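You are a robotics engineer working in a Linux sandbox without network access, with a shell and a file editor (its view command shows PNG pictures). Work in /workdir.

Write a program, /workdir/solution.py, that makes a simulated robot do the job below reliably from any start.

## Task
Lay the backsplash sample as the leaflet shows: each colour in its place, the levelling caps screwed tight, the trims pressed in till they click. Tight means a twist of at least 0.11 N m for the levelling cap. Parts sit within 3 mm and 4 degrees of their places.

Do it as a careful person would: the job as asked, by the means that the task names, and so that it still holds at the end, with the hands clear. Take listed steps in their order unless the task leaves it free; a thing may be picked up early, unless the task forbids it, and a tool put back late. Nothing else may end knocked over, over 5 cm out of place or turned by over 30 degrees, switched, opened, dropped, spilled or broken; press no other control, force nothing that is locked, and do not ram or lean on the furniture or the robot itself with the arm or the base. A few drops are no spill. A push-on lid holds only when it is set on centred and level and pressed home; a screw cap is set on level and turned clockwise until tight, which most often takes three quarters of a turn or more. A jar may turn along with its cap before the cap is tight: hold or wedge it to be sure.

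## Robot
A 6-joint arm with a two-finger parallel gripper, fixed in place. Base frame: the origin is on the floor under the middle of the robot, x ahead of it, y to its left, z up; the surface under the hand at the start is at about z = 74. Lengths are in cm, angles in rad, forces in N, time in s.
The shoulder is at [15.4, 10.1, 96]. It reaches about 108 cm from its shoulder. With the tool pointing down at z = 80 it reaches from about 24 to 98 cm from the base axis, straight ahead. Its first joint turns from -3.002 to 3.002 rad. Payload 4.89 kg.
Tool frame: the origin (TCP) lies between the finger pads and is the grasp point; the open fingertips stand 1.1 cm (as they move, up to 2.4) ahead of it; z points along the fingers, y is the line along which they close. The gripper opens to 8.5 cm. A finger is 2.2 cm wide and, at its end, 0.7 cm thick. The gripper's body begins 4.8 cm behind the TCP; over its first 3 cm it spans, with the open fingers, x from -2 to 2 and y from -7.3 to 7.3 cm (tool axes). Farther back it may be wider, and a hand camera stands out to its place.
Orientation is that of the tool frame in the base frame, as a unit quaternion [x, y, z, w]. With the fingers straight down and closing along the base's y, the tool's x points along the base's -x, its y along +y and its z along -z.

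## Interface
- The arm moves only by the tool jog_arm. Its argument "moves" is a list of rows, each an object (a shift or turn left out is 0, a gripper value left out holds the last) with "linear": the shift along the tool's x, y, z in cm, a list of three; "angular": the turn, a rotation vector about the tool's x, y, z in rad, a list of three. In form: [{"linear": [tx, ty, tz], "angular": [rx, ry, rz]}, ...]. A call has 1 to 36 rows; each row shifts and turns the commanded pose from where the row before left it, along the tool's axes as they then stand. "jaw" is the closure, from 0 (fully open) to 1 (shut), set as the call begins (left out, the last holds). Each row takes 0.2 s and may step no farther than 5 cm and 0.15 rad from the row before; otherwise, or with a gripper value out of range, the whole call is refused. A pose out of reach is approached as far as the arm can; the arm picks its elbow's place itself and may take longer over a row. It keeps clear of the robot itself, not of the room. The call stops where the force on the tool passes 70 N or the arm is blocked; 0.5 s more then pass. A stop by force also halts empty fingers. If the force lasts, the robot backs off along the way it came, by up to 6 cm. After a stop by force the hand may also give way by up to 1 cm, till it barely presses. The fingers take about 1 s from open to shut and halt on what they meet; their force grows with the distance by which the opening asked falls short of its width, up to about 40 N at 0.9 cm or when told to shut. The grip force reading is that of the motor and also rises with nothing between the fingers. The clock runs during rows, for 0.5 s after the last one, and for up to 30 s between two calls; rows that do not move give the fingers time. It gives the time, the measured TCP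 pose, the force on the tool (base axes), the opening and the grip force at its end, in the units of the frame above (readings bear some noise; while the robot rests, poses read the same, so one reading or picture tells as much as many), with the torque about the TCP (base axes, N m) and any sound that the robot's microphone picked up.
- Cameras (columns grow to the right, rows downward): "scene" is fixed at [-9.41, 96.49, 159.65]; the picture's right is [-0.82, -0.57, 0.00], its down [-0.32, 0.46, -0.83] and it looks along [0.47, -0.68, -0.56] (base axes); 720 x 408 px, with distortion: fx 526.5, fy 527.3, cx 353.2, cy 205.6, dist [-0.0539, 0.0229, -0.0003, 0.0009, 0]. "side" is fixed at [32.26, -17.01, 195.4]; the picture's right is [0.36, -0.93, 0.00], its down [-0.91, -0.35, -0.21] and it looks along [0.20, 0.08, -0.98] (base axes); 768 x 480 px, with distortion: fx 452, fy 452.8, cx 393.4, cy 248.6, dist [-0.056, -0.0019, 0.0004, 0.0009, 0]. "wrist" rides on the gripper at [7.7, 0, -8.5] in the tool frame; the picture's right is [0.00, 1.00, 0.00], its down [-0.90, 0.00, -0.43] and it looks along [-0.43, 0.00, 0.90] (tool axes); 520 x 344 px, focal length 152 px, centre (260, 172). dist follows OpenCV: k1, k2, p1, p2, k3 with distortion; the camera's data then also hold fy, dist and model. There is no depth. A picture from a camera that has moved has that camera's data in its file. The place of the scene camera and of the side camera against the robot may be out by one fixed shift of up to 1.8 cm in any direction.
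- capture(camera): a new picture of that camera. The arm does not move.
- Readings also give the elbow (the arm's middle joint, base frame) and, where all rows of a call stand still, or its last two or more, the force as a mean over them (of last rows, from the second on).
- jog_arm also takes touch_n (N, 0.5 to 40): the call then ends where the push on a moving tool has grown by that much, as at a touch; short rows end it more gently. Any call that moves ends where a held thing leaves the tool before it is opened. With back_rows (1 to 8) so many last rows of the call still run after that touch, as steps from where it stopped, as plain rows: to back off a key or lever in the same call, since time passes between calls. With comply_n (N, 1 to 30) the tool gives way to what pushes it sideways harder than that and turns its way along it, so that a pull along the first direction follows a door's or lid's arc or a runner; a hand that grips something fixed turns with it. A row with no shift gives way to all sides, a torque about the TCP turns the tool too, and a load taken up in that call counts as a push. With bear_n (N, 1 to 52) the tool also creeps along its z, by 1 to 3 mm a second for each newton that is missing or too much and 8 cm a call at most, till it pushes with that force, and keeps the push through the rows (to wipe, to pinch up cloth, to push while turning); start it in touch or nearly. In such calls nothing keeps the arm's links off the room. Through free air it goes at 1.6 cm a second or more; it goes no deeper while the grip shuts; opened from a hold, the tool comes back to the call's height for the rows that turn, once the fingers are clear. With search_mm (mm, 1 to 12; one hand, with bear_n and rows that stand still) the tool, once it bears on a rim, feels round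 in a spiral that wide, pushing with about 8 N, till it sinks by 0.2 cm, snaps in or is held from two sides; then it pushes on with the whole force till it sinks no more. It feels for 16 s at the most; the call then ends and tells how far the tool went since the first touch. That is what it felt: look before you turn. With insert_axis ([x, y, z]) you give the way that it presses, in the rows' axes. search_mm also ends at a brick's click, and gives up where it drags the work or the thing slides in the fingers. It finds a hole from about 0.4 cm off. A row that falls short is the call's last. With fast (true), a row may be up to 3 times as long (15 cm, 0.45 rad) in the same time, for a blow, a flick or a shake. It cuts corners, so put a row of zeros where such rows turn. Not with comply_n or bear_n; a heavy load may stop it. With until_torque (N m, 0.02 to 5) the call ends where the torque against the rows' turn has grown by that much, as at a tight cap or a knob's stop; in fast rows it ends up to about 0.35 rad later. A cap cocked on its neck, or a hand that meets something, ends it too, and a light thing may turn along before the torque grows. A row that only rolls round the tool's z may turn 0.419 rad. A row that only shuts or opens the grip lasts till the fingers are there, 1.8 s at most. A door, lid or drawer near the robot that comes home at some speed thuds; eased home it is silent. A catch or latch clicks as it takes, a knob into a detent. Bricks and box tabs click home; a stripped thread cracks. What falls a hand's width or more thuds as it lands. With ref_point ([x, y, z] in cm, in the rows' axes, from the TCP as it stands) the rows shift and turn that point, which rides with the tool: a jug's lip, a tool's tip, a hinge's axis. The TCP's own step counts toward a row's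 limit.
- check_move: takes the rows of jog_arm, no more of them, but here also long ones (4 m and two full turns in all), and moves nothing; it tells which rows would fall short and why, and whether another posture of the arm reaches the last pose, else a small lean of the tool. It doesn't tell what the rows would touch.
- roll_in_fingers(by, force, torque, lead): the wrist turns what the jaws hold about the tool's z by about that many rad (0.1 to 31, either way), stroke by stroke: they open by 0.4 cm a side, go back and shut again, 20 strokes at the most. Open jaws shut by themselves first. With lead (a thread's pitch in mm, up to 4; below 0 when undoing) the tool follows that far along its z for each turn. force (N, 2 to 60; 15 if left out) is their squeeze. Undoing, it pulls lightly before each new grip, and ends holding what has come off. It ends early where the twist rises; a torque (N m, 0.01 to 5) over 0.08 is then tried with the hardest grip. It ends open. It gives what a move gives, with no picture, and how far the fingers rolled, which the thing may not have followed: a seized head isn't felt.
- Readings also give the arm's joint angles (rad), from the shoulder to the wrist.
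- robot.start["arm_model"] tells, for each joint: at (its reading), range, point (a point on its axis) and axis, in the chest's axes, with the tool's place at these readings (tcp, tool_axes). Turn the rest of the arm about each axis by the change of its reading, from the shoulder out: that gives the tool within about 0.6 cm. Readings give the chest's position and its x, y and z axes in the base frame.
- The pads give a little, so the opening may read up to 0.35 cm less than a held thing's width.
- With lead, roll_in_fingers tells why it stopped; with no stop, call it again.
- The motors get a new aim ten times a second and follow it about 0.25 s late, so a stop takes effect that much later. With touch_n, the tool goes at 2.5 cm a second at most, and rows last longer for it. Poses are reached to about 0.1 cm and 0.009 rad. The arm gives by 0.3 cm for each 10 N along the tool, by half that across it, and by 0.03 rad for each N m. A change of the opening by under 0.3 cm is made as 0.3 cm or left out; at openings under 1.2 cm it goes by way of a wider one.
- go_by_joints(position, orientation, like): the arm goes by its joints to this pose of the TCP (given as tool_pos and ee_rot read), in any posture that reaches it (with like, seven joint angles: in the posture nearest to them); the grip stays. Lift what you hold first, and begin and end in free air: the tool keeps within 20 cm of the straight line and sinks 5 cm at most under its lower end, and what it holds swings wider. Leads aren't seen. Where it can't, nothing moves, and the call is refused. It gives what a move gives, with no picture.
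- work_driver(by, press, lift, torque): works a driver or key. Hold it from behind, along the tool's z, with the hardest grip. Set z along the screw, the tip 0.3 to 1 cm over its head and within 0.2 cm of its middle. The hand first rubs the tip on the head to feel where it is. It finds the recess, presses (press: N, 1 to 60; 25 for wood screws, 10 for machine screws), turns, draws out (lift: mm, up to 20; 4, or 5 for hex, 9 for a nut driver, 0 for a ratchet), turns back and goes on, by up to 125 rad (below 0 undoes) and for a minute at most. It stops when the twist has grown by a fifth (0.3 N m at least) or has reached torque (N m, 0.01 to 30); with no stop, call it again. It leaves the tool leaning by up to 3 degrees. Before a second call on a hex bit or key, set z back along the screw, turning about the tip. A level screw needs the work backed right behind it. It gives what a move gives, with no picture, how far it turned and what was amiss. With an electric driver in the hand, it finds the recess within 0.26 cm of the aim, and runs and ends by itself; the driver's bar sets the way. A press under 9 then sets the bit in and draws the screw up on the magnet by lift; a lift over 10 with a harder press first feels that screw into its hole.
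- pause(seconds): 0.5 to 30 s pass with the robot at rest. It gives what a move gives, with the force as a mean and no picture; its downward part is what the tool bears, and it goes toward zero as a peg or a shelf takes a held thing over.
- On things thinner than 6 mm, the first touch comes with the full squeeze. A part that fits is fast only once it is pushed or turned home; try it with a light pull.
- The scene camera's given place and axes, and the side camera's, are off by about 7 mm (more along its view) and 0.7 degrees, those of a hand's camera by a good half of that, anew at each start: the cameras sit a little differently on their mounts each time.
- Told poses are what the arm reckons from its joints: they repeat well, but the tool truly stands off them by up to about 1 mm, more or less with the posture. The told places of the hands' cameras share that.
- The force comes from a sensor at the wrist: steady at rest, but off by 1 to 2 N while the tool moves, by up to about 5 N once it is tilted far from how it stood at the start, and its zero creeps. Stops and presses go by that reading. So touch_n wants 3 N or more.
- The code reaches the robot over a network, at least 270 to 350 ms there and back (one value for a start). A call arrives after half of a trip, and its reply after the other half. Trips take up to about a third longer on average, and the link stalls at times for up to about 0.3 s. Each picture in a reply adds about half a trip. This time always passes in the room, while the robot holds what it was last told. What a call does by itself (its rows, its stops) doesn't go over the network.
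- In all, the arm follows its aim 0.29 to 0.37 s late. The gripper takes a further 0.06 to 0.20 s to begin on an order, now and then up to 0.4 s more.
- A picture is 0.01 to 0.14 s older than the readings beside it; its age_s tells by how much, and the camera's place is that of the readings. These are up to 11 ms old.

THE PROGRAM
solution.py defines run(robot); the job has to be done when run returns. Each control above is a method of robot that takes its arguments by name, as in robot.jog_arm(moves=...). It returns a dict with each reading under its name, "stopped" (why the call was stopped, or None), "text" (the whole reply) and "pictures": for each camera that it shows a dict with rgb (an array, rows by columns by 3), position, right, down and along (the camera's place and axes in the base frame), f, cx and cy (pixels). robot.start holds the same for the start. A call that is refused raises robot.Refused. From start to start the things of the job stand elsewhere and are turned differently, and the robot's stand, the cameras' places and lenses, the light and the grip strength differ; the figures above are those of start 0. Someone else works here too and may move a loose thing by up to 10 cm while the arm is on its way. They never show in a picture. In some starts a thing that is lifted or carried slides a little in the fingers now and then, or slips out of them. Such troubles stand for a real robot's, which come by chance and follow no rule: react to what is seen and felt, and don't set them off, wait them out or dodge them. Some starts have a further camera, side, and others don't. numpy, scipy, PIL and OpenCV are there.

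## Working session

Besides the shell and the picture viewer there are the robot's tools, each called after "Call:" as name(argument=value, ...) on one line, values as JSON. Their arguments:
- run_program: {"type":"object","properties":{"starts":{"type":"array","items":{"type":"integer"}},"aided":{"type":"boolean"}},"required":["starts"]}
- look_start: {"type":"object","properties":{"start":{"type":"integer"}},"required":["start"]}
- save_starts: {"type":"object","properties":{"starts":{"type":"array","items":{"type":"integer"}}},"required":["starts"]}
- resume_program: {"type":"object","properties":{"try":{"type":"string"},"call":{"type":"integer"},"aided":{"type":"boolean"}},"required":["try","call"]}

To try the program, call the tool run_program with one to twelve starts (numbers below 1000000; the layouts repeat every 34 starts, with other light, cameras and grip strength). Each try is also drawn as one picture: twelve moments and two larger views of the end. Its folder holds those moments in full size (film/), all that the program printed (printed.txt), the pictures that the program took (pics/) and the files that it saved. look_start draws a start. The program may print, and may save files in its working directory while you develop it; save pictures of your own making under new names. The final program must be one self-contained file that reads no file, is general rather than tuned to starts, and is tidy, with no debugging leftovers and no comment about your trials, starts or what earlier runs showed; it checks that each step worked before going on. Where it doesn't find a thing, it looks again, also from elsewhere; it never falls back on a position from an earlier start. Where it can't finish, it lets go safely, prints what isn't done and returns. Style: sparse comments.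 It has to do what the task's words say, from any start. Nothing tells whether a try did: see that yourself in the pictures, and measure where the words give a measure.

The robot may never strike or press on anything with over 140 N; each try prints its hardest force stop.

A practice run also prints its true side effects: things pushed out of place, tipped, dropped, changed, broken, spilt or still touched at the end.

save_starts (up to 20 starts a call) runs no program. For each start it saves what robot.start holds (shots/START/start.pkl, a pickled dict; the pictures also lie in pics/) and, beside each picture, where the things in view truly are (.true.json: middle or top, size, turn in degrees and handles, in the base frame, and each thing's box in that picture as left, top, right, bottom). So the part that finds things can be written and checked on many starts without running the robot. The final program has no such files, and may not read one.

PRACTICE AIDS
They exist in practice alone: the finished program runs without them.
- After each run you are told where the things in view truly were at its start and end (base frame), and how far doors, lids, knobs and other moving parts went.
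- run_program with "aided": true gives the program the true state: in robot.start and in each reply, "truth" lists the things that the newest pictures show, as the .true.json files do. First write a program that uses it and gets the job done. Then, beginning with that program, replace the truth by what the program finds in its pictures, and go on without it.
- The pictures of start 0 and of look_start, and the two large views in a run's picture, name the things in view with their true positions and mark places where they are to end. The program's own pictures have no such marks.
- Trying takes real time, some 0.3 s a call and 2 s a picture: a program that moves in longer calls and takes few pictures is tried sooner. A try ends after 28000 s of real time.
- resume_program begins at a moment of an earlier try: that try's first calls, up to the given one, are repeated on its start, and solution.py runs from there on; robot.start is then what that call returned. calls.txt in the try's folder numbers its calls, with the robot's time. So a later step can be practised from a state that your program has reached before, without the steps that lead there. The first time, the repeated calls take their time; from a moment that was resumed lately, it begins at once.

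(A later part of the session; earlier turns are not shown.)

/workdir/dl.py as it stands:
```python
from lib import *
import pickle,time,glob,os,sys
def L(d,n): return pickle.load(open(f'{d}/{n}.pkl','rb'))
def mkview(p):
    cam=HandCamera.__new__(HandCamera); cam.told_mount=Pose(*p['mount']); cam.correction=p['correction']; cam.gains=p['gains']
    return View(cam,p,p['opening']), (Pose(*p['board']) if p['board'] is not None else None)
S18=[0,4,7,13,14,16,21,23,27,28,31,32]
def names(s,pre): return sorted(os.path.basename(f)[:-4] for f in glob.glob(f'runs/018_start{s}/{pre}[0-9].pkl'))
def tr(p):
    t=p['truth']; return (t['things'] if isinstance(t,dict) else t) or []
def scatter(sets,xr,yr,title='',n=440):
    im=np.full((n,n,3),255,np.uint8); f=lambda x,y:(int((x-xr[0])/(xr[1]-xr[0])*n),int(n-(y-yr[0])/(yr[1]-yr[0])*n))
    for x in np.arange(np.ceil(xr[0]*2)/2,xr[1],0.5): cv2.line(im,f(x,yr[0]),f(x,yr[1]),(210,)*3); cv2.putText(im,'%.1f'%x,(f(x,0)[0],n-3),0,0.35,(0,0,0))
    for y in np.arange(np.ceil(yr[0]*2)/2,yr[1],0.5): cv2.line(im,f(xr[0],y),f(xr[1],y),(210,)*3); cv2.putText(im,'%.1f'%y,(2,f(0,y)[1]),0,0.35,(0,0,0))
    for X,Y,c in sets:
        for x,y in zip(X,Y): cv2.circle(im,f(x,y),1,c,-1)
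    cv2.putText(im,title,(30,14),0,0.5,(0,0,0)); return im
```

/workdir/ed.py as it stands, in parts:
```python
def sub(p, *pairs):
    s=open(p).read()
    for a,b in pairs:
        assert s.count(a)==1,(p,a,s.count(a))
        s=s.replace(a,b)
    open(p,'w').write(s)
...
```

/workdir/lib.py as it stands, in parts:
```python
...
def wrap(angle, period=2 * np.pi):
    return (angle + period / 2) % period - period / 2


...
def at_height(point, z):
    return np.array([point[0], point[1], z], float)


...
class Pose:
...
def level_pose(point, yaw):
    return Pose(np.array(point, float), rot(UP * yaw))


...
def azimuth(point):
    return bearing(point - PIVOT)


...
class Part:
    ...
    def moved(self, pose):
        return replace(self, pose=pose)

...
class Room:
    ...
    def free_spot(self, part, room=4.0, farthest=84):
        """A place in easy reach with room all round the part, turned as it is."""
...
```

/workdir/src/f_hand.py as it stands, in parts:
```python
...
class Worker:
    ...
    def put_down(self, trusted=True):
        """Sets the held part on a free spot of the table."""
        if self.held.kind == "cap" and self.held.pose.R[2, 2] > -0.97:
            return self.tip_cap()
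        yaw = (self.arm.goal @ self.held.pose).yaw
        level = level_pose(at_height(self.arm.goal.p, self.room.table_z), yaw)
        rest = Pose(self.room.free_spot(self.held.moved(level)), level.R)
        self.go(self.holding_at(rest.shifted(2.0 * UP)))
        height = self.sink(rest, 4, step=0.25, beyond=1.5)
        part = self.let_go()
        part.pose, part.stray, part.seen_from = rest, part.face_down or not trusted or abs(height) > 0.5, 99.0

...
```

```bash
cd /workdir && for s in 6 3 9 21; do echo "== $s"; grep -v "^  c" runs/040_start$s/log.txt | cut -c1-150 | head -60; done
```

```text
== 6
board [62.56, 20.05, 75.96] -1.5707 leaflet [-0.8, 24.8, -2.0] ['t9', 'a7', 'w8', 't8', 'w8', 'c9', 'c7', 'a3', 't2', 'c6', 'c4', 's3', 's4', 'a3', 'l
NOTE make face down white
turn [30.0, -15.0, -2.0] 0.6 2.3
STRAY white tile_down p19 at [29.0, -12.3, -1.5] fill 0.98 err [-0.0, -0.0, -0.1] yaw 0 tilt 3/180
turn [30.0, -15.0, -2.0] 0.6 2.3
STRAY white tile p23 at [28.8, -12.2, -1.3] fill 0.94 err [-0.1, 0.0, 0.1] yaw 0 tilt 4/0
NOTE taken white [0, 0, 0, 0, 0, 0, 0, 0, 0]
NOTE make face down amber
turn [-15.0, -21.0, -2.0] 0.8 3.3
STRAY amber tile_down p29 at [-18.2, -20.9, -1.5] fill 0.98 err [-0.0, 0.0, 0.0] yaw 1 tilt 2/180
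turn [-15.0, -21.0, -2.0] 0.8 3.4
STRAY amber tile p33 at [-18.0, -21.0, -1.5] fill 0.96 err [-0.1, 0.1, -0.1] yaw -0 tilt 2/0
NOTE taken amber [0, 0, 0, 0, 0, 0, 0, 0, 0]
NOTE make face down teal
turn [-0.0, -21.0, -2.0] 0.8 2.5
STRAY teal tile_down p39 at [-2.8, -20.2, -1.6] fill 0.98 err [0.0, 0.0, -0.1] yaw -0 tilt 2/180
turn [-3.0, -21.0, -2.0] 0.8 2.4
STRAY teal tile p43 at [-5.7, -20.5, -1.6] fill 0.96 err [0.0, -0.0, -0.1] yaw 0 tilt 2/0
NOTE taken teal [0, 0, 0, 0, 0, 0, 0, 0, 0]
== 3
board [44.18, 44.23, 75.96] -0.7881 leaflet [0.5, 24.4, -2.0] ['a6', 't8', 't9', 'w6', 'w5', 'w7', 't6', 's6', 's6', 'a3', 'c8', 'a4', 'c5', 'c5', 'c6
NOTE make face down white
turn [36.0, -21.0, -2.0] -0.8 3.4
STRAY white tile_down p19 at [38.7, -20.8, -1.6] fill 0.98 err [-0.1, 0.0, -0.2] yaw 0 tilt 1/180
turn [36.0, -21.0, -2.0] -0.8 3.4
STRAY white tile p23 at [38.9, -20.9, -1.4] fill 0.97 err [-0.1, -0.0, 0.1] yaw 1 tilt 4/0
NOTE taken white [0, 0, 0, 0, 0, 0, 0, 0, 0]
NOTE make face down amber
turn [21.0, -21.0, -2.0] -0.2 2.3
STRAY amber tile_down p29 at [22.6, -18.8, -1.4] fill 0.97 err [-0.1, -0.0, 0.1] yaw -0 tilt 4/180
fetch amber tile True (0.8, 7.8, [0.0, 0.0, 0.3])
STRAY amber tile_down p33 at [24.0, -17.9, -1.5] fill 0.98 err [-0.0, -0.0, 0.0] yaw -1 tilt 4/180
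fetch amber tile True (0.8, 7.8, [0.0, 0.0, 0.3])
STRAY amber tile_down p37 at [24.0, -18.0, -1.5] fill 0.97 err [0.0, -0.0, -0.0] yaw -1 tilt 6/180
fetch amber tile True (0.8, 7.8, [0.0, 0.0, 0.3])
STRAY amber tile_down p41 at [23.9, -18.2, -1.6] fill 0.98 err [-0.1, -0.1, -0.2] yaw -0 tilt 0/180
fetch amber tile True (0.8, 7.8, [0.0, 0.0, 0.3])
STRAY amber tile_down p45 at [24.0, -18.0, -1.5] fill 0.98 err [-0.0, -0.0, -0.1] yaw 0 tilt 2/180
fetch amber tile True (0.8, 7.8, [0.0, 0.0, 0.3])
STRAY amber tile_down p49 at [24.0, -18.0, -1.5] fill 0.97 err [-0.0, 0.0, -0.0] yaw -0 tilt 1/180
fetch amber tile True (0.8, 7.8, [0.0, 0.0, 0.3])
STRAY amber tile_down p53 at [24.0, -18.1, -1.5] fill 0.97 err [-0.1, -0.1, -0.0] yaw 1 tilt 3/180
fetch amber tile True (0.8, 7.8, [0.0, 0.0, 0.3])
STRAY amber tile_down p57 at [24.1, -18.0, -1.5] fill 0.97 err [-0.1, -0.0, -0.1] yaw -0 tilt 3/180
fetch amber tile True (0.8, 7.8, [0.0, 0.0, 0.3])
STRAY amber tile_down p61 at [24.0, -18.0, -1.5] fill 0.97 err [-0.0, -0.0, -0.1] yaw -0 tilt 2/180
fetch amber tile True (0.8, 7.8, [0.0, 0.0, 0.3])
PROBLEM take the amber tile left the fingers
LOST tile [24.1, -18.0, 1.3]
STRAY amber tile_down p65 at [24.1, -18.1, -1.6] fill 0.97 err [-0.0, 0.0, -0.1] yaw -1 tilt 3/180
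fetch amber tile True (0.8, 7.8, [0.0, 0.0, 0.3])
PROBLEM take the amber tile left the fingers
LOST tile [24.2, -18.1, 4.4]
STRAY amber tile_down p69 at [24.1, -18.2, -1.5] fill 0.97 err [-0.1, -0.0, -0.0] yaw 0 tilt 3/180
fetch amber tile True (0.8, 7.8, [0.0, 0.0, 0.3])
STRAY amber tile_down p73 at [24.1, -18.1, -1.5] fill 0.97 err [-0.1, 0.0, -0.0] yaw 0 tilt 3/180
fetch amber tile True (0.8, 7.8, [0.0, 0.0, 0.3])
STRAY amber tile_down p77 at [24.1, -18.0, -1.6] fill 0.97 err [-0.0, -0.0, -0.1] yaw 0 tilt 2/180
fetch amber tile True (0.8, 7.8, [0.0, 0.0, 0.3])
STRAY amber tile_down p81 at [24.0, -18.0, -1.5] fill 0.97 err [-0.1, 0.0, -0.0] yaw -1 tilt 3/180
fetch amber tile True (0.8, 7.8, [0.0, 0.0, 0.3])
STRAY amber tile_down p85 at [24.0, -18.0, -1.3] fill 0.97 err [-0.0, 0.0, 0.1] yaw -0 tilt 5/180
fetch amber tile True (0.8, 7.8, [0.0, 0.0, 0.3])
STRAY amber tile_down p89 at [24.0, -18.1, -1.5] fill 0.97 err [-0.1, -0.0, -0.0] yaw -1 tilt 3/180
fetch amber tile True (0.8, 7.8, [0.0, 0.0, 0.3])
STRAY amber tile_down p93 at [24.1, -18.0, -1.6] fill 0.97 err [0.0, -0.0, -0.1] yaw 0 tilt 3/180
fetch amber tile True (0.8, 7.8, [0.0, 0.0, 0.3])
STRAY amber tile_down p97 at [24.0, -18.1, -1.5] fill 0.97 err [-0.0, -0.1, -0.0] yaw -1 tilt 0/180
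fetch amber tile True (0.8, 7.8, [0.0, 0.0, 0.3])
STRAY amber tile_down p101 at [24.1, -18.0, -1.5] fill 0.97 err [-0.0, -0.0, -0.0] yaw -0 tilt 4/180
fetch amber tile True (0.8, 7.8, [0.0, 0.0, 0.3])
STRAY amber tile_down p105 at [24.0, -18.0, -1.6] fill 0.98 err [0.0, 0.1, -0.2] yaw -1 tilt 1/180
fetch amber tile True (0.8, 7.8, [0.0, 0.0, 0.3])
STRAY amber tile_down p109 at [24.0, -18.0, -1.6] fill 0.97 err [0.0, 0.1, -0.1] yaw 1 tilt 3/180
fetch amber tile True (0.8, 7.8, [0.0, 0.0, 0.3])
STRAY amber tile_down p113 at [23.9, -18.1, -1.5] fill 0.97 err [-0.1, 0.1, -0.1] yaw 0 tilt 2/180
fetch amber tile True (0.8, 7.8, [0.0, 0.0, 0.3])
STRAY amber tile_down p117 at [24.1, -18.0, -1.6] fill 0.97 err [-0.0, -0.0, -0.2] yaw 1 tilt 0/180
fetch amber tile True (0.8, 7.8, [0.0, 0.0, 0.3])
STRAY amber tile_down p121 at [24.0, -18.1, -1.6] fill 0.97 err [-0.0, -0.0, -0.1] yaw 1 tilt 2/180
== 9
board [62.62, 10.01, 76.0] -1.5716 leaflet [4.3, 23.0, -2.0] ['t9', 'a6', 'w7', 't6', 'a5', 'w6', 'c6', 'c8', 'l6', 's6', 't4', 'c4', 'a4', 's5', 'w4'
NOTE make face down white
PROBLEM test the white tile is not between the fingers
NOTE make face down amber
turn [24.0, -18.0, -2.0] -0.8 2.4
STRAY amber tile_down p21 at [26.7, -16.6, -1.5] fill 0.99 err [0.1, 0.0, 0.0] yaw -0 tilt 2/180
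turn [-24.0, -21.0, -2.0] 0.0 3.4
STRAY amber tile p25 at [-26.0, -18.5, -1.5] fill 0.94 err [0.1, -0.0, 0.0] yaw -0 tilt 3/0
NOTE taken amber [0, 0, 0, 0, 0, 0, 0, 0, 0]
NOTE make face down teal
turn [24.0, -18.0, -2.0] 0.0 2.4
STRAY teal tile_down p31 at [24.8, -15.4, -1.3] fill 0.99 err [0.1, -0.0, 0.2] yaw 1 tilt 4/180
fetch teal tile True (0.8, 7.8, [0.0, 0.0, 0.3])
STRAY teal tile_down p35 at [24.0, -15.0, -1.5] fill 0.99 err [0.0, -0.1, -0.1] yaw 1 tilt 2/180
fetch teal tile True (0.8, 7.8, [0.0, 0.0, 0.3])
STRAY teal tile_down p39 at [24.0, -15.0, -1.5] fill 0.98 err [0.1, -0.0, 0.0] yaw 1 tilt 2/180
fetch teal tile True (0.8, 7.8, [0.0, 0.0, 0.3])
STRAY teal tile_down p43 at [23.9, -15.1, -1.4] fill 0.98 err [-0.0, -0.0, 0.0] yaw 0 tilt 2/180
fetch teal tile True (0.8, 7.8, [0.0, 0.0, 0.3])
STRAY teal tile_down p47 at [24.0, -15.0, -1.4] fill 0.98 err [0.1, -0.0, 0.1] yaw 1 tilt 2/180
fetch teal tile True (0.8, 7.8, [0.0, 0.0, 0.3])
STRAY teal tile_down p51 at [24.0, -15.0, -1.5] fill 0.98 err [0.1, -0.1, -0.0] yaw 0 tilt 2/180
fetch teal tile True (0.8, 7.8, [0.0, 0.0, 0.3])
STRAY teal tile_down p55 at [24.0, -15.1, -1.5] fill 0.99 err [0.0, -0.0, -0.0] yaw 1 tilt 1/180
fetch teal tile True (0.8, 7.8, [0.0, 0.0, 0.3])
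STRAY teal tile_down p59 at [24.0, -14.9, -1.5] fill 0.98 err [0.1, 0.0, 0.0] yaw -0 tilt 1/180
fetch teal tile True (0.8, 7.8, [0.0, 0.0, 0.3])
STRAY teal tile_down p63 at [24.0, -15.1, -1.4] fill 0.98 err [0.0, 0.0, 0.1] yaw 0 tilt 2/180
fetch teal tile True (0.8, 7.8, [0.0, 0.0, 0.3])
STRAY teal tile_down p67 at [24.0, -15.0, -1.4] fill 0.98 err [-0.0, 0.0, 0.0] yaw 1 tilt 2/180
fetch teal tile True (0.8, 7.8, [0.0, 0.0, 0.3])
STRAY teal tile_down p71 at [24.0, -15.0, -1.5] fill 0.98 err [0.0, 0.0, 0.0] yaw 1 tilt 1/180
fetch teal tile True (0.8, 7.8, [0.0, 0.0, 0.3])
STRAY teal tile_down p75 at [24.0, -14.9, -1.4] fill 0.99 err [0.1, 0.0, 0.1] yaw 0 tilt 4/180
fetch teal tile True (0.8, 7.8, [0.0, 0.0, 0.3])
STRAY teal tile_down p79 at [24.0, -15.0, -1.5] fill 0.98 err [-0.0, 0.0, 0.0] yaw 0 tilt 3/180
fetch teal tile True (0.8, 7.8, [0.0, 0.0, 0.3])
STRAY teal tile_down p83 at [24.1, -15.0, -1.4] fill 0.98 err [0.0, -0.1, 0.1] yaw 0 tilt 3/180
fetch teal tile True (0.8, 7.8, [0.0, 0.0, 0.3])
STRAY teal tile_down p87 at [23.9, -15.0, -1.4] fill 0.98 err [0.1, -0.0, 0.1] yaw 0 tilt 2/180
fetch teal tile True (0.8, 7.8, [0.0, 0.0, 0.3])
PROBLEM test no teal tile could be taken
== 21
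board [62.63, 9.89, 75.98] -1.5716 leaflet [-1.6, 25.2, -2.0] ['a10', 't6', 'w8', 'w8', 't8', 'c11', 's6', 't4', 'a4', 'w6', 'a6', 'c5', 's4', 'l4', '
NOTE make face down white
turn [39.0, -15.0, -2.0] 0.4 2.4
STRAY white tile_down p19 at [39.7, -12.1, -1.5] fill 0.98 err [-0.0, -0.2, -0.0] yaw 1 tilt 2/180
turn [39.0, -15.0, -2.0] 0.4 2.4
STRAY white tile p23 at [39.8, -12.3, -1.4] fill 0.98 err [-0.0, -0.1, 0.1] yaw -0 tilt 2/0
NOTE taken white [0, 0, 0, 0, 0, 0, 0, 0, 0]
NOTE make face down amber
turn [-24.0, -21.0, -2.0] 0.8 3.1
STRAY amber tile_down p29 at [-26.9, -20.9, -1.4] fill 0.98 err [0.1, -0.1, 0.1] yaw 0 tilt 2/180
turn [-24.0, -21.0, -2.0] 0.8 3.0
STRAY amber tile p33 at [-27.1, -20.9, -1.5] fill 0.94 err [0.1, -0.1, -0.1] yaw -0 tilt 2/0
NOTE taken amber [0, 0, 0, 0, 0, 0, 0, 0, 0]
NOTE make face down teal
turn [-12.0, -21.0, -2.0] 0.6 2.4
STRAY teal tile_down p39 at [-14.5, -19.8, -1.5] fill 0.98 err [0.1, -0.1, -0.0] yaw 0 tilt 5/180
turn [-12.0, -21.0, -2.0] 0.6 2.4
STRAY teal tile p43 at [-14.9, -19.7, -1.7] fill 0.96 err [0.1, -0.1, -0.2] yaw 0 tilt 1/0
NOTE taken teal [0, 0, 0, 0, 0, 0, 0, 0, 0]
```

```bash
cd /workdir && grep -n -m1 -B8 -A6 "PROBLEM test the white" runs/040_start9/log.txt | cut -c1-170; grep -v "^  c" runs/040_start3/log.txt | grep -v "STRAY\|fetch"| cut -c1-150 | tail -12; grep -h "pick" runs/040_start6/log.txt | head -12 | cut -c1-170
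```

```text
33-board [62.62, 10.01, 76.0] -1.5716 leaflet [4.3, 23.0, -2.0] ['t9', 'a6', 'w7', 't6', 'a5', 'w6', 'c6', 'c8', 'l6', 's6', 't4', 'c4', 'a4', 's5', 'w4', 'c4']
34-  c32 t75 go<look_at p [46.35, 26.78, 88.0] y-0.108 F [0.4, -0.4, 0.7] T [0.07, 0.05, -0.03] op 8.52/0  
35-  c33 PIC p15 _look4<look_at
36-NOTE make face down white
37-  c34 t77 grip<pick p [46.35, 26.78, 88.0] y-0.108 F [0.3, -0.3, 0.4] T [0.04, 0.03, -0.02] op 7.04/0  
38-  c35 t81 go<pick p [43.4, 26.96, 79.14] y-0.105 F [0.4, -0.1, 0.9] T [-0.01, 0.1, -0.06] op 7.04/0  
39-  c36 t84 touch<pick p [45.25, 26.77, 76.53] y-0.105 F [1.0, -0.7, 0.9] T [0.06, 0.18, -0.03] op 7.04/0  
40-  c37 t86 grip<pick p [45.24, 26.77, 76.53] y-0.105 F [0.9, -0.6, 1.2] T [0.06, 0.19, -0.03] op 4.52/0  
41:PROBLEM test the white tile is not between the fingers
42-  c38 t88 recover<_run_code p [45.24, 26.77, 76.53] y-0.105 F [0.9, -0.6, 0.9] T [0.05, 0.16, -0.03] op 4.52/0  
43-  c39 t90 rise<recover p [45.26, 26.76, 81.52] y-0.105 F [0.6, -0.6, 1.0] T [0.06, 0.15, -0.05] op 4.52/0  
44-  c40 t92 grip<look_at p [45.27, 26.77, 81.53] y-0.105 F [0.8, -0.7, 1.0] T [0.07, 0.17, -0.05] op 7.04/0  
45-  c41 t96 go<look_at p [45.52, 38.82, 88.01] y-0.792 F [1.0, -0.4, 0.0] T [0.08, 0.16, -0.04] op 7.04/0  
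46-  c42 PIC p16 _look4<look_at
47-NOTE make face down amber
NOTE taken white [0, 0, 0, 0, 0, 0, 0, 0, 0]
NOTE make face down amber
turn [21.0, -21.0, -2.0] -0.2 2.3
PROBLEM take the amber tile left the fingers
LOST tile [24.1, -18.0, 1.3]
PROBLEM take the amber tile left the fingers
LOST tile [24.2, -18.1, 4.4]
PROBLEM test no amber tile could be taken
NOTE make face down teal
turn [-30.0, -21.0, -2.0] 0.6 3.5
turn [-30.0, -21.0, -2.0] 0.4 3.5
NOTE taken teal [0, 0, 180, 0, 0, 0, 0, 0, 0]
  c34 t74 grip<pick p [54.31, -12.23, 87.89] y-1.330 F [-0.3, 0.0, 0.5] T [-0.01, -0.02, 0.01] op 7.04/0  
  c35 t78 go<pick p [53.49, -9.23, 79.1] y-1.334 F [1.0, 1.9, 2.1] T [-0.07, 0.11, -0.03] op 7.04/0  
  c36 t81 touch<pick p [53.99, -11.0, 76.47] y-1.334 F [0.9, 2.1, 2.1] T [-0.11, 0.09, -0.02] op 7.04/0  
  c37 t82 grip<pick p [53.99, -11.0, 76.48] y-1.334 F [0.9, 1.9, 1.9] T [-0.15, 0.06, -0.03] op 5.00/24  
  c38 t85 touch<pick p [53.95, -11.02, 77.48] y-1.334 F [1.1, 2.1, 0.3] T [-0.13, 0.1, -0.07] op 5.00/24  
  c39 t86 rise<pick p [53.95, -11.06, 80.48] y-1.334 F [0.7, 2.0, 0.4] T [-0.12, 0.06, -0.02] op 5.00/24  
  c56 t135 grip<pick p [50.76, -7.36, 91.0] y-1.979 F [-0.2, -0.1, 0.4] T [0.0, -0.03, 0.0] op 7.04/0  
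  c57 t142 go<pick p [47.36, -9.96, 79.12] y0.352 F [0.5, 0.2, 1.1] T [-0.04, 0.06, -0.05] op 7.04/0  
  c58 t145 touch<pick p [49.13, -9.36, 76.48] y0.352 F [1.1, 0.2, 0.8] T [-0.03, 0.11, -0.03] op 7.04/0  
  c59 t147 grip<pick p [49.12, -9.36, 76.48] y0.352 F [0.6, 0.3, 0.6] T [-0.07, 0.04, -0.07] op 5.00/24  
  c60 t149 touch<pick p [49.15, -9.37, 77.47] y0.352 F [0.7, 0.1, -0.8] T [0.0, 0.04, -0.05] op 5.00/24  
  c61 t151 rise<pick p [49.13, -9.33, 80.52] y0.352 F [0.3, 0.4, -0.4] T [-0.02, 0.02, -0.08] op 5.00/23  
```

```bash
cd /workdir && python3 - <<'E'
from dl import *
for n in (14,15,16,17):
    T=[t for t in tr(L('runs/040_start9','p%d'%n)) if 'tile' in t['name'] and abs(t['centre'][1]-26.6)<2 and t['centre'][0]<50]
    print(n,[(np.round(t['centre'],1).tolist(),t['yaw']) for t in T])
E
```

```text
14 [([46.4, 26.6, 74.5], 174.0)]
15 [([46.4, 26.6, 74.5], 174.0)]
16 [([39.9, 26.7, 74.5], 174.0)]
17 [([39.9, 26.7, 74.5], 174.0)]
```

```bash
cd /workdir && python3 - <<'E'
from ed import sub
sub('src/f_hand.py',
('''        """Sets the held part on a free spot of the table."""
''','''        """Sets the held part on a free spot of the table; a face-down tile crosswise, ready to be turned over."""
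'''),
('''        yaw = (self.arm.goal @ self.held.pose).yaw
        level = level_pose(at_height(self.arm.goal.p, self.room.table_z), yaw)
        rest = Pose(self.room.free_spot(self.held.moved(level)), level.R)
''','''        yaw, room = (self.arm.goal @ self.held.pose).yaw, 4
        if self.held.face_down:
            yaw, room = yaw + wrap(azimuth(self.arm.goal.p) + np.pi / 2 - yaw, np.pi), 9
        level = level_pose(at_height(self.arm.goal.p, self.room.table_z), yaw)
        rest = Pose(self.room.free_spot(self.held.moved(level), room), level.R)
'''))
E
./build.sh dev.py drops.py; cat sum.py
```

```text
import sys,glob,re,os
def final(rows):
    want={}
    for row,cols in ((0,("white","amber","teal")),(1,("teal","white","amber")),(-1,("amber","teal","white"))):
        for c,col in zip((-1,0,1),cols): want[c,row]=col
    worst=0; wy=0; n=0; bad=[]
    C=[[float(x) for x in w[2:4]] for w in rows if 'cap' in w[1]]
    du,dv=[sum(c[i] for c in C)/4 for i in (0,1)] if len(C)==4 else (0,0)
    for w in rows:
        name=w[1]; u,v,z,yaw,tilt=[float(x) for x in w[2:7]]; u-=du; v-=dv
        if 'tile' in name:
            c,r=round(u/10.4),round(v/5.4); n+=1
            e=max(abs(u-c*10.4),abs(v-r*5.4)); worst=max(worst,e); wy=max(wy,abs(yaw))
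            if want.get((c,r),'?') not in name or abs(z-0.5)>0.12 or e>0.25: bad.append(' '.join(w[1:]))
        elif 'cap' in name:
            n+=1
            if abs(z-2.35)>0.13 or abs(abs(u)-5.2)>0.2 or abs(abs(v)-2.7)>0.2: bad.append(' '.join(w[1:]))
        elif 'trim' in name:
            n+=1
            if abs(z-0.77)>0.1: bad.append(' '.join(w[1:]))
    return 'FIN n%d e%.2f y%.1f %s'%(n,worst,wy,bad or '')
for d in sorted(glob.glob('runs/%s_start*'%sys.argv[1]),key=lambda d:int(d.split('start')[1])):
    o=[]; c=''; fin=[]; seat=None
    for l in open(d+'/log.txt'):
        w=l.split()
        if l.startswith('  c'): c=w[0]; continue
        nums=[float(x) for x in re.findall(r'-?\d+\.?\d*',l)]
        if w[0]!='seat' and seat:
            if seat[1]>0: o.append('seat-%s*%d'%(seat[0],seat[1]+1))
            seat=None
        if w[0] in('PROBLEM','LOST','END','NOTE','STRAY'): o.append(('\n ' if w[0]=='PROBLEM' else '')+c+' '+l.strip().replace('; the commanded pose is now the measured one','').replace('a move was stopped: ','')[:110])
        elif w[0]=='board' and 'None' in l: o.append('NOLEAFLET')
        elif w[0]=='hold' and (abs(nums[0])>0.4 or abs(nums[2])>0.3 or abs(nums[4])>0.05 or nums[6]<0.5): o.append(c+' '+l.strip())
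        elif w[0]=='searched': o.append('srch%.2f'%nums[0])
        elif w[0]=='seat': seat=(w[1],int(w[2]))
        elif w[0]=='track' and (max(abs(nums[0]),abs(nums[1]))>0.12 or abs(nums[2])>0.3 or nums[3]<0.6 or 0<nums[4]<0.6): o.append(c+' '+l.strip())
        elif w[0]=='top' and abs(nums[2]-1.04)>0.1: o.append(c+' '+l.strip())
        elif l.startswith('cap top') and abs(nums[0]-3.73)>0.1: o.append(c+' '+l.strip())
        elif w[0]=='roll' and 'None' not in l and 'torque asked' not in l: o.append(c+' '+l.strip()[:80])
        elif w[0]=='tile' and (nums[2]>0 or abs(nums[6])>2): o.append(c+' '+l.strip())
        elif w[0]=='pushed' and abs(nums[4])>0.2: o.append(c+' '+l.strip())
        elif w[0]=='press': o.append('P'+'/'.join(w[1:]).replace('True','T').replace('False','F'))
        elif w[0]=='bed': o.append('b'+w[1])
        elif w[0]=='slid': o.append('s'+w[1])
        elif w[0]=='rolled': o.append('R'+w[1])
        elif w[0]=='fetch': o.append('f-'+w[1]+('S' if 'True' in l else ''))
        elif w[0]=='FINAL': fin.append(w)
    print('##',d.split('_')[1],' '.join(o),final(fin) if fin else '', '|',open(d+'/printed.txt').read().strip()[-300:])
```

Call:
run_program(starts=[176,179,187,191,202,203,208,214], aided=true)

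```text
start 176: the program ran to its end; ended at 2782 s after 1059 calls; force stops 0; side effects: none; picture: runs/041_start176/film.png
truly, at the start (base frame, cm): backsplash tile middle [61.6, 52.8, 74.5], turned 2.0 degrees; backsplash tile middle [73.8, 48.8, 74.5], turned 77.0 degrees; backsplash tile middle [65.9, 76.8, 74.5], turned -15.0 degrees; backsplash tile middle [54.3, -12.3, 74.5], turned 104.0 degrees; backsplash tile middle [51.4, 44.2, 74.5], turned 11.0 degrees; backsplash tile middle [36.6, 62.1, 74.5], turned -26.0 degrees; backsplash tile middle [86.9, 53.9, 74.5], turned -83.0 degrees; backsplash tile middle [67.2, -5.0, 74.5], turned -25.0 degrees; backsplash tile middle [63.9, -34.9, 74.5], turned 52.0 degrees; levelling cap middle [62.8, -13.6, 75.3], turned 89.0 degrees; levelling cap middle [70.6, -23.9, 75.3], turned -22.0 degrees; levelling cap middle [60.6, -24.7, 75.3], turned -103.0 degrees; levelling cap middle [52.0, -25.2, 75.3], turned -146.0 degrees; long trim middle [79.0, 13.5, 75.2], turned 100.0 degrees; short trim middle [93.1, -12.2, 74.7], turned -7.0 degrees; short trim middle [81.9, -13.5, 74.7], turned 147.0 degrees
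truly, at the end (base frame, cm): backsplash tile middle [67.9, 30.3, 76.5], turned 90.0 degrees; backsplash tile middle [67.9, 20.0, 76.5], turned 90.0 degrees; backsplash tile middle [67.8, 9.6, 76.5], turned -90.0 degrees; backsplash tile middle [62.5, 30.3, 76.5], turned -90.0 degrees; backsplash tile middle [62.4, 20.0, 76.5], turned 90.0 degrees; backsplash tile middle [57.1, 20.0, 76.5], turned -90.0 degrees; backsplash tile middle [57.1, 30.4, 76.5], turned -90.0 degrees; backsplash tile middle [62.5, 9.6, 76.5], turned -90.0 degrees; backsplash tile middle [57.0, 9.7, 76.5], turned 89.0 degrees; levelling cap middle [65.2, 25.2, 78.3], turned -162.0 degrees; levelling cap middle [59.8, 14.8, 78.3], turned -97.0 degrees; levelling cap middle [65.2, 14.8, 78.3], turned -42.0 degrees; levelling cap middle [59.8, 25.2, 78.3], turned -39.0 degrees; long trim middle [71.3, 20.0, 76.8], turned 90.0 degrees; short trim middle [62.4, 3.6, 76.8], turned 90.0 degrees; short trim middle [62.5, 36.3, 76.8], turned -90.0 degrees

start 179: the program ran to its end; ended at 2168 s after 798 calls; force stops 0; side effects: none; picture: runs/041_start179/film.png
truly, at the start (base frame, cm): backsplash tile middle [67.5, 55.0, 74.5], turned 70.0 degrees; backsplash tile middle [46.4, 26.6, 74.5], turned 174.0 degrees; backsplash tile middle [85.6, 36.2, 74.5], turned 95.0 degrees; backsplash tile middle [53.0, -27.0, 74.5], turned -17.0 degrees; backsplash tile middle [45.4, 38.9, 74.5], turned -45.0 degrees; backsplash tile middle [40.7, 51.0, 74.5], turned 3.0 degrees; backsplash tile middle [78.6, 49.2, 74.5], turned 135.0 degrees; backsplash tile middle [59.7, -16.3, 74.5], turned -46.0 degrees; backsplash tile middle [55.0, -44.2, 74.5], turned 123.0 degrees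; levelling cap middle [66.0, -33.8, 75.3], turned 4.0 degrees; levelling cap middle [75.6, -35.4, 75.3], turned 92.0 degrees; levelling cap middle [66.8, -45.2, 75.3], turned 173.0 degrees; levelling cap middle [36.0, -2.0, 75.3], turned -123.0 degrees; long trim middle [76.5, 16.2, 75.2], turned -88.0 degrees; short trim middle [72.1, -21.6, 75.2], turned 4.0 degrees; short trim middle [80.9, -11.9, 74.7], turned -1.0 degrees
truly, at the end (base frame, cm): backsplash tile middle [68.0, 20.4, 76.5], turned 90.0 degrees; backsplash tile middle [62.7, 20.4, 76.5], turned -90.0 degrees; backsplash tile middle [67.9, -0.3, 76.5], turned -90.0 degrees; backsplash tile middle [68.0, 10.0, 76.5], turned -90.0 degrees; backsplash tile middle [57.3, 20.4, 76.5], turned -90.0 degrees; backsplash tile middle [57.3, 10.0, 76.5], turned 90.0 degrees; backsplash tile middle [62.6, 10.0, 76.5], turned 90.0 degrees; backsplash tile middle [62.6, -0.3, 76.5], turned -90.0 degrees; backsplash tile middle [57.3, -0.3, 76.5], turned 90.0 degrees; levelling cap middle [65.3, 4.8, 78.3], turned -128.0 degrees; levelling cap middle [59.9, 15.2, 78.3], turned -50.0 degrees; levelling cap middle [59.9, 4.8, 78.3], turned 66.0 degrees; levelling cap middle [65.3, 15.2, 78.3], turned 152.0 degrees; long trim middle [71.5, 10.0, 76.8], turned -90.0 degrees; short trim middle [62.6, 26.4, 76.8], turned 90.0 degrees; short trim middle [62.6, -6.3, 76.8], turned -90.0 degrees

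start 187: the program ran to its end; ended at 1245 s after 548 calls; force stops 0; side effects: none; picture: runs/041_start187/film.png
truly, at the start (base frame, cm): backsplash tile middle [88.1, 43.6, 74.5], turned -112.0 degrees; backsplash tile middle [82.5, 61.7, 74.5], turned 64.0 degrees; backsplash tile middle [67.9, 51.1, 74.5], turned 8.0 degrees; backsplash tile middle [52.7, -26.8, 74.5], turned -19.0 degrees; backsplash tile middle [58.1, 40.1, 74.5], turned 27.0 degrees; backsplash tile middle [54.8, 53.2, 74.5], turned -60.0 degrees; backsplash tile middle [71.1, 37.6, 74.5], turned -40.0 degrees; backsplash tile middle [54.7, -16.9, 74.5], turned 0.0 degrees; backsplash tile middle [62.8, -36.8, 74.5], turned 26.0 degrees; levelling cap middle [45.5, 2.0, 75.3], turned 109.0 degrees; levelling cap middle [80.5, -7.7, 75.3], turned 149.0 degrees; levelling cap middle [48.1, -10.6, 75.3], turned 99.0 degrees; levelling cap middle [63.8, -25.8, 75.3], turned 132.0 degrees; long trim middle [80.0, 15.5, 75.2], turned 90.0 degrees; short trim middle [74.8, -24.4, 75.2], turned -5.0 degrees; short trim middle [88.8, -25.3, 74.7], turned -140.0 degrees
truly, at the end (base frame, cm): backsplash tile middle [57.2, 10.0, 76.5], turned -90.0 degrees; backsplash tile middle [57.2, -0.3, 76.5], turned -90.0 degrees; backsplash tile middle [67.9, -0.4, 76.5], turned -90.0 degrees; backsplash tile middle [62.6, 20.4, 76.5], turned 90.0 degrees; backsplash tile middle [62.6, 10.0, 76.5], turned -90.0 degrees; backsplash tile middle [68.0, 20.3, 76.5], turned -90.0 degrees; backsplash tile middle [57.2, 20.4, 76.5], turned 90.0 degrees; backsplash tile middle [62.6, -0.4, 76.5], turned -90.0 degrees; backsplash tile middle [67.9, 10.0, 76.5], turned 90.0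 degrees; levelling cap middle [74.3, 40.1, 75.3], turned -106.0 degrees; levelling cap middle [80.5, -7.7, 75.3], turned 149.0 degrees; levelling cap middle [48.1, -10.6, 75.3], turned 99.0 degrees; levelling cap middle [63.8, -25.8, 75.3], turned 132.0 degrees; long trim middle [47.6, 15.9, 75.2], turned 90.0 degrees; short trim middle [74.8, -24.4, 75.2], turned -5.0 degrees; short trim middle [88.8, -25.3, 74.7], turned -140.0 degrees
Not done: the back left cap, the back right cap, the front left cap, the front right cap, the back trim, the left trim, the right trim, the last check of the trims - the arm cannot go that way

start 191: the program ran to its end; ended at 3045 s after 1145 calls; force stops 0; side effects: none; picture: runs/041_start191/film.png
truly, at the start (base frame, cm): backsplash tile middle [51.5, 47.6, 74.5], turned -62.0 degrees; backsplash tile middle [80.9, 34.7, 74.5], turned 1.0 degrees; backsplash tile middle [66.9, 35.2, 74.5], turned 28.0 degrees; backsplash tile middle [55.0, -22.9, 74.5], turned 4.0 degrees; backsplash tile middle [46.2, 33.2, 74.5], turned 175.0 degrees; backsplash tile middle [63.5, 54.1, 74.5], turned -118.0 degrees; backsplash tile middle [83.8, 45.5, 74.5], turned 165.0 degrees; backsplash tile middle [45.6, -13.7, 74.5], turned 161.0 degrees; backsplash tile middle [67.8, -32.4, 74.5], turned -92.0 degrees; levelling cap middle [92.0, -20.0, 75.3], turned 118.0 degrees; levelling cap middle [78.3, 10.1, 75.3], turned -27.0 degrees; levelling cap middle [58.1, -42.4, 75.3], turned 60.0 degrees; levelling cap middle [70.9, -48.2, 75.3], turned -38.0 degrees; long trim middle [83.8, 1.3, 75.2], turned 90.0 degrees; short trim middle [73.5, -21.2, 75.2], turned -7.0 degrees; short trim middle [80.7, -19.5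, 75.2], turned 0.0 degrees
truly, at the end (base frame, cm): backsplash tile middle [68.0, 20.3, 76.5], turned -90.0 degrees; backsplash tile middle [80.9, 34.7, 74.5], turned 1.0 degrees; backsplash tile middle [62.6, 10.0, 76.5], turned 90.0 degrees; backsplash tile middle [62.6, 20.3, 76.5], turned 90.0 degrees; backsplash tile middle [63.0, 5.9, 78.3], turned -103.0 degrees; backsplash tile middle [56.6, 10.0, 76.5], turned -90.0 degrees; backsplash tile middle [67.9, -0.4, 76.5], turned 90.0 degrees; backsplash tile middle [62.5, -0.4, 76.5], turned 89.0 degrees; backsplash tile middle [68.0, 10.0, 76.5], turned -90.0 degrees; levelling cap middle [92.0, -20.0, 75.3], turned 118.0 degrees; levelling cap middle [78.3, 10.1, 75.3], turned -27.0 degrees; levelling cap middle [58.1, -42.4, 75.3], turned 60.0 degrees; levelling cap middle [70.9, -48.2, 75.3], turned -38.0 degrees; long trim middle [83.8, 1.3, 75.2], turned 90.0 degrees; short trim middle [73.5, -21.2, 75.2], turned -7.0 degrees; short trim middle [80.7, -19.5, 75.2], turned 0.0 degrees
Not done: the front row, the back left cap, the back right cap, the front left cap, the front right cap, the back trim, the left trim, the right trim, the last check of the trims - no amber tile could be taken

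start 202: the program ran to its end; ended at 2753 s after 1055 calls; force stops 0; side effects: none; picture: runs/041_start202/film.png
truly, at the start (base frame, cm): backsplash tile middle [52.4, 45.0, 74.5], turned -9.0 degrees; backsplash tile middle [63.6, 34.3, 74.5], turned 11.0 degrees; backsplash tile middle [73.9, 53.3, 74.5], turned 176.0 degrees; backsplash tile middle [52.7, -24.9, 74.5], turned -10.0 degrees; backsplash tile middle [36.6, 31.0, 74.5], turned -159.0 degrees; backsplash tile middle [54.8, 62.5, 74.5], turned 48.0 degrees; backsplash tile middle [70.5, 43.8, 74.5], turned -8.0 degrees; backsplash tile middle [70.4, -32.4, 74.5], turned 40.0 degrees; backsplash tile middle [56.0, -36.3, 74.5], turned -16.0 degrees; levelling cap middle [64.1, -20.4, 75.3], turned -108.0 degrees; levelling cap middle [89.5, -11.7, 75.3], turned -112.0 degrees; levelling cap middle [74.7, -45.0, 75.3], turned 69.0 degrees; levelling cap middle [91.9, -21.2, 75.3], turned -119.0 degrees; long trim middle [76.8, 4.0, 75.2], turned -90.0 degrees; short trim middle [45.7, -43.4, 74.7], turned 91.0 degrees; short trim middle [79.1, -21.6, 74.7], turned 86.0 degrees
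truly, at the end (base frame, cm): backsplash tile middle [62.5, -0.3, 76.5], turned -90.0 degrees; backsplash tile middle [67.9, 10.0, 76.5], turned 90.0 degrees; backsplash tile middle [67.9, -0.3, 76.5], turned 90.0 degrees; backsplash tile middle [62.6, 20.4, 76.5], turned 90.0 degrees; backsplash tile middle [57.2, 20.4, 76.5], turned -90.0 degrees; backsplash tile middle [67.9, 20.4, 76.5], turned 90.0 degrees; backsplash tile middle [62.6, 10.0, 76.5], turned -90.0 degrees; backsplash tile middle [57.2, 10.1, 76.5], turned 90.0 degrees; backsplash tile middle [57.1, -0.3, 76.5], turned -90.0 degrees; levelling cap middle [65.2, 15.2, 78.3], turned -2.0 degrees; levelling cap middle [59.8, 15.2, 78.3], turned -97.0 degrees; levelling cap middle [65.2, 4.8, 78.3], turned -8.0 degrees; levelling cap middle [59.8, 4.8, 78.3], turned 171.0 degrees; long trim middle [71.4, 10.0, 76.8], turned -90.0 degrees; short trim middle [62.5, -6.3, 76.8], turned -90.0 degrees; short trim middle [62.6, 26.4, 76.8], turned -90.0 degrees

start 203: the program ran to its end; ended at 2324 s after 862 calls; force stops 0; side effects: none; picture: runs/041_start203/film.png
truly, at the start (base frame, cm): backsplash tile middle [45.4, 41.5, 74.5], turned 26.0 degrees; backsplash tile middle [80.9, 32.0, 74.5], turned -119.0 degrees; backsplash tile middle [72.4, 59.4, 74.5], turned 76.0 degrees; backsplash tile middle [71.1, -14.1, 74.5], turned -4.0 degrees; backsplash tile middle [64.0, 34.8, 74.5], turned 4.0 degrees; backsplash tile middle [51.9, 52.6, 74.5], turned -161.0 degrees; backsplash tile middle [73.3, 48.6, 74.5], turned -13.0 degrees; backsplash tile middle [54.8, -19.2, 74.5], turned -9.0 degrees; backsplash tile middle [46.3, -32.2, 74.5], turned 99.0 degrees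; levelling cap middle [74.5, -24.2, 75.3], turned 120.0 degrees; levelling cap middle [43.6, 8.9, 75.3], turned -110.0 degrees; levelling cap middle [81.0, -33.5, 75.3], turned -90.0 degrees; levelling cap middle [59.5, -41.5, 75.3], turned 169.0 degrees; long trim middle [82.5, 7.0, 75.2], turned -82.0 degrees; short trim middle [82.1, -20.8, 75.2], turned 0.0 degrees; short trim middle [90.1, -22.1, 74.7], turned -11.0 degrees
truly, at the end (base frame, cm): backsplash tile middle [56.6, 9.4, 76.5], turned -90.0 degrees; backsplash tile middle [56.3, -1.2, 76.5], turned 91.0 degrees; backsplash tile middle [56.7, 19.7, 76.5], turned 90.0 degrees; backsplash tile middle [62.0, 19.7, 76.5], turned 90.0 degrees; backsplash tile middle [62.0, 9.4, 76.5], turned -90.0 degrees; backsplash tile middle [67.4, 19.6, 76.5], turned -91.0 degrees; backsplash tile middle [67.3, -1.1, 76.5], turned -90.0 degrees; backsplash tile middle [61.9, -1.0, 76.5], turned -90.0 degrees; backsplash tile middle [67.3, 9.3, 76.5], turned 90.0 degrees; levelling cap middle [64.7, 4.1, 78.3], turned -17.0 degrees; levelling cap middle [64.7, 14.5, 78.3], turned -54.0 degrees; levelling cap middle [59.3, 4.1, 78.3], turned 35.0 degrees; levelling cap middle [59.3, 14.5, 78.3], turned -98.0 degrees; long trim middle [70.8, 9.3, 76.8], turned -90.0 degrees; short trim middle [61.9, -7.0, 76.8], turned 90.0 degrees; short trim middle [62.1, 25.7, 76.8], turned 90.0 degrees

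start 208: the program ran to its end; ended at 2758 s after 1100 calls; force stops 0; side effects: none; picture: runs/041_start208/film.png
truly, at the start (base frame, cm): backsplash tile middle [53.6, 57.1, 74.5], turned 169.0 degrees; backsplash tile middle [82.7, 45.3, 74.5], turned 4.0 degrees; backsplash tile middle [82.3, 67.9, 74.5], turned -111.0 degrees; backsplash tile middle [47.1, -19.7, 74.5], turned 62.0 degrees; backsplash tile middle [54.4, 36.3, 74.5], turned -5.0 degrees; backsplash tile middle [62.1, 68.4, 74.5], turned -15.0 degrees; backsplash tile middle [74.6, 55.3, 74.5], turned 160.0 degrees; backsplash tile middle [47.0, -0.5, 74.5], turned 52.0 degrees; backsplash tile middle [57.0, -27.2, 74.5], turned -79.0 degrees; levelling cap middle [88.0, -5.0, 75.3], turned -23.0 degrees; levelling cap middle [78.8, -5.7, 75.3], turned -176.0 degrees; levelling cap middle [77.9, -21.8, 75.3], turned -3.0 degrees; levelling cap middle [58.3, 0.8, 75.3], turned -89.0 degrees; long trim middle [87.1, 22.2, 75.2], turned -85.0 degrees; short trim middle [73.8, -13.5, 74.7], turned 88.0 degrees; short trim middle [93.8, -21.4, 74.7], turned 142.0 degrees
truly, at the end (base frame, cm): backsplash tile middle [77.8, 30.4, 76.5], turned -90.0 degrees; backsplash tile middle [72.4, 30.4, 76.5], turned 90.0 degrees; backsplash tile middle [67.1, 30.4, 76.5], turned -90.0 degrees; backsplash tile middle [77.8, 20.0, 76.5], turned 90.0 degrees; backsplash tile middle [72.4, 20.0, 76.5], turned 90.0 degrees; backsplash tile middle [67.1, 20.0, 76.5], turned 90.0 degrees; backsplash tile middle [77.8, 9.7, 76.5], turned -90.0 degrees; backsplash tile middle [72.4, 9.7, 76.5], turned 90.0 degrees; backsplash tile middle [67.1, 9.7, 76.5], turned -90.0 degrees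; levelling cap middle [69.8, 14.8, 78.3], turned 61.0 degrees; levelling cap middle [75.2, 14.8, 78.3], turned -95.0 degrees; levelling cap middle [69.8, 25.2, 78.3], turned -86.0 degrees; levelling cap middle [75.2, 25.2, 78.3], turned -6.0 degrees; long trim middle [81.3, 20.0, 76.8], turned -90.0 degrees; short trim middle [72.5, 36.4, 76.8], turned -90.0 degrees; short trim middle [72.5, 3.7, 76.8], turned -90.0 degrees

start 214: the program ran to its end; ended at 2901 s after 1074 calls; force stops 0; side effects: none; picture: runs/041_start214/film.png
truly, at the start (base frame, cm): backsplash tile middle [60.4, 60.3, 74.5], turned -16.0 degrees; backsplash tile middle [75.4, 33.9, 74.5], turned -21.0 degrees; backsplash tile middle [44.5, 37.1, 74.5], turned -9.0 degrees; backsplash tile middle [56.3, -23.8, 74.5], turned -8.0 degrees; backsplash tile middle [59.2, 39.4, 74.5], turned 9.0 degrees; backsplash tile middle [78.9, 54.2, 74.5], turned -116.0 degrees; backsplash tile middle [72.0, 43.8, 74.5], turned 9.0 degrees; backsplash tile middle [58.7, -13.2, 74.5], turned -4.0 degrees; backsplash tile middle [39.5, -21.0, 74.5], turned 23.0 degrees; levelling cap middle [65.7, -20.8, 75.3], turned -85.0 degrees; levelling cap middle [67.0, -40.0, 75.3], turned 131.0 degrees; levelling cap middle [64.4, -32.1, 75.3], turned -87.0 degrees; levelling cap middle [76.8, -33.1, 75.3], turned -109.0 degrees; long trim middle [77.8, -3.5, 75.2], turned -90.0 degrees; short trim middle [72.8, -21.3, 75.2], turned 0.0 degrees; short trim middle [90.0, -17.6, 74.7], turned 43.0 degrees
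truly, at the end (base frame, cm): backsplash tile middle [67.8, 20.4, 76.5], turned 90.0 degrees; backsplash tile middle [67.9, 10.0, 76.5], turned -90.0 degrees; backsplash tile middle [57.1, 20.4, 76.5], turned 90.0 degrees; backsplash tile middle [62.5, 20.4, 76.5], turned 90.0 degrees; backsplash tile middle [62.5, 10.0, 76.5], turned -90.0 degrees; backsplash tile middle [57.2, 10.0, 76.5], turned -90.0 degrees; backsplash tile middle [67.9, -0.3, 76.5], turned -90.0 degrees; backsplash tile middle [62.5, -0.3, 76.5], turned -90.0 degrees; backsplash tile middle [57.2, -0.3, 76.5], turned -90.0 degrees; levelling cap middle [65.2, 4.8, 78.3], turned -112.0 degrees; levelling cap middle [59.8, 15.2, 78.3], turned -128.0 degrees; levelling cap middle [65.2, 15.2, 78.3], turned -38.0 degrees; levelling cap middle [59.8, 4.8, 78.3], turned 172.0 degrees; long trim middle [71.3, 10.0, 76.8], turned 90.0 degrees; short trim middle [62.5, -6.3, 76.8], turned 90.0 degrees; short trim middle [62.5, 26.4, 76.8], turned -90.0 degrees
```

```bash
cd /workdir; python3 sum.py 041 | cut -c1-900 | sed -n '/start187/,/start202/p' | head -70
```

```text
## start187 
 c46 PROBLEM lay_rows forced drop c47 LOST tile [1.8, 1.2, 10.3] c59 STRAY amber tile p21 at [2.2, 0.2, 1.7] fill 0.96 err [-0.0, -0.0, -0.3] yaw -1 tilt 28/29 f-amberS 
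 c85 PROBLEM lay_rows forced drop c86 LOST tile [-1.8, -8.4, 9.5] c98 STRAY amber tile p28 at [-1.8, -8.6, 0.3] fill 0.97 err [-0.1, -0.1, -0.2] yaw -0 tilt 4/0 f-amberS 
 c124 PROBLEM lay_rows forced drop c125 LOST tile [-4.8, -14.9, 10.3] c137 STRAY amber tile p35 at [-4.5, -15.3, -1.5] fill 0.97 err [0.0, -0.0, -0.0] yaw -0 tilt 3/0 
 c263 PROBLEM lay_rows the amber tile left the fingers c264 LOST tile [-41.1, 5.2, 3.5] c276 STRAY amber tile p58 at [-41.6, 5.2, -1.4] fill 0.96 err [0.0, -0.0, 0.0] yaw 0 tilt 3/0 f-teal c343 hold tile teal [0.05, 0.0, -0.36] [0.0, 0.018, 0.002] 0.94 f-white 
 c446 PROBLEM screw_cap forced drop c447 LOST cap [-4.2, 2.1, 10.3] c459 STRAY cap p82 at [-12.1, 15.2, -0.5] fill 0.89 err [-0.1, -0.0, -0.1] yaw 3 tilt 100/104 f-capS f-long c481 STRAY cap p88 at [-12.1, 15.1, -0.5] fill 0.87 err [-0.0, -0.1, -0.0] yaw 6 tilt 97/104 f-capS 
 c494 PROBLEM screw_cap the arm cannot go that way 
 c496 PROBLEM screw_cap the arm cannot go that way 
 c498 PROBLEM screw_cap the arm cannot go that way 
 c500 PROBLEM screw_cap the arm cannot go that way 
 c502 PROBLEM screw_cap the arm cannot go that way 
 c504 PROBLEM screw_cap the arm cannot go that way 
 c506 PROBLEM screw_cap the arm cannot go that way 
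 c508 PROBLEM screw_cap the arm cannot go that way 
 c510 PROBLEM screw_cap the arm cannot go that way 
 c512 PROBLEM screw_cap the arm cannot go that way 
 c514 PROBLEM screw_cap the arm cannot go that way c515 END 1244.7  | Not done: the back left cap, the back right cap, the front left cap, the front right cap, the back trim, the left trim, the right trim, the last check of the trims - the arm cannot go that way
## start191 
 c159 PROBLEM lay_rows the amber tile left the fingers c160 LOST tile [-23.3, -16.4, 3.5] c172 STRAY amber tile p38 at [-23.3, -16.4, -1.5] fill 0.95 err [0.2, -0.0, -0.0] yaw -1 tilt 3/0 
 c185 PROBLEM lay_rows forced drop c186 LOST tile [4.7, 2.1, 9.4] c198 STRAY amber tile p44 at [4.6, 1.2, 2.2] fill 0.93 err [-0.0, -0.0, -0.4] yaw 0 tilt 25/28 f-amberS 
 c204 PROBLEM lay_rows the amber tile left the fingers c205 LOST tile [3.3, 1.2, 7.3] 
 c224 PROBLEM lay_rows forced drop c225 LOST tile [11.8, 5.9, 10.3] c237 STRAY amber tile p52 at [12.0, 5.3, 0.4] fill 0.96 err [0.2, 0.0, -0.1] yaw -0 tilt 2/0 f-amberS c254 STRAY amber tile p57 at [12.0, 5.2, 0.5] fill 0.94 err [-0.0, -0.0, -0.0] yaw 1 tilt 5/0 f-amberS c271 STRAY amber tile p62 at [11.7, 5.3, 0.5] fill 0.94 err [0.1, -0.1, -0.0] yaw 1 tilt 6/0 f-amberS c288 STRAY amber tile p67 at [12.0, 5.4, 0.4] fill 0.94 err [0.1, -0.0, -0.1] yaw 1 tilt 5/0 f-amberS c305 STRAY amber tile p72 at [12.0, 5.6, 0.3] fill 0.96 err [0.2, 0.0, -0.2] yaw -0 tilt 4/0 f-amberS c322 STRAY amber tile p77 at [12.1, 5.6, 0.3] fill 0.96 err [0.1, -0.0, -0.2] yaw -0 tilt 3/0 f-amberS c339 STRAY amber tile p82 at [11.9, 5.6, 0.4] fill 0.94 err [0.1, -0.1, -0.1] yaw 1 tilt 3/0 f-amberS c356 STRAY amber tile p87 at [12.1, 5.6, 0.4] fill 0.96 err [0.1, -0.1, -0.1] yaw -0 tilt 3/0 f-amberS c373 STRAY am
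## start202 
```

```bash
cd /workdir && python3 sum.py 041 | grep -o "## start[0-9]*\|FIN.*"
```

```text
## start176
FIN n16 e0.10 y1.0  | 
## start179
FIN n16 e0.14 y0.2 ['long_trim -0.03 8.8 0.91 0.2 0', 'short_trim -16.39 -0.17 0.91 0.2 0', 'short_trim 16.31 -0.03 0.91 0.2 0'] | 
## start187
## start191
## start202
FIN n16 e0.10 y0.0  | 
## start203
FIN n16 e0.28 y1.1 ['whitebacksplash_tile 10.54 -5.76 0.57 1.1 0'] | 
## start208
FIN n16 e0.11 y0.0  | 
## start214
FIN n16 e0.13 y0.3  | 
```

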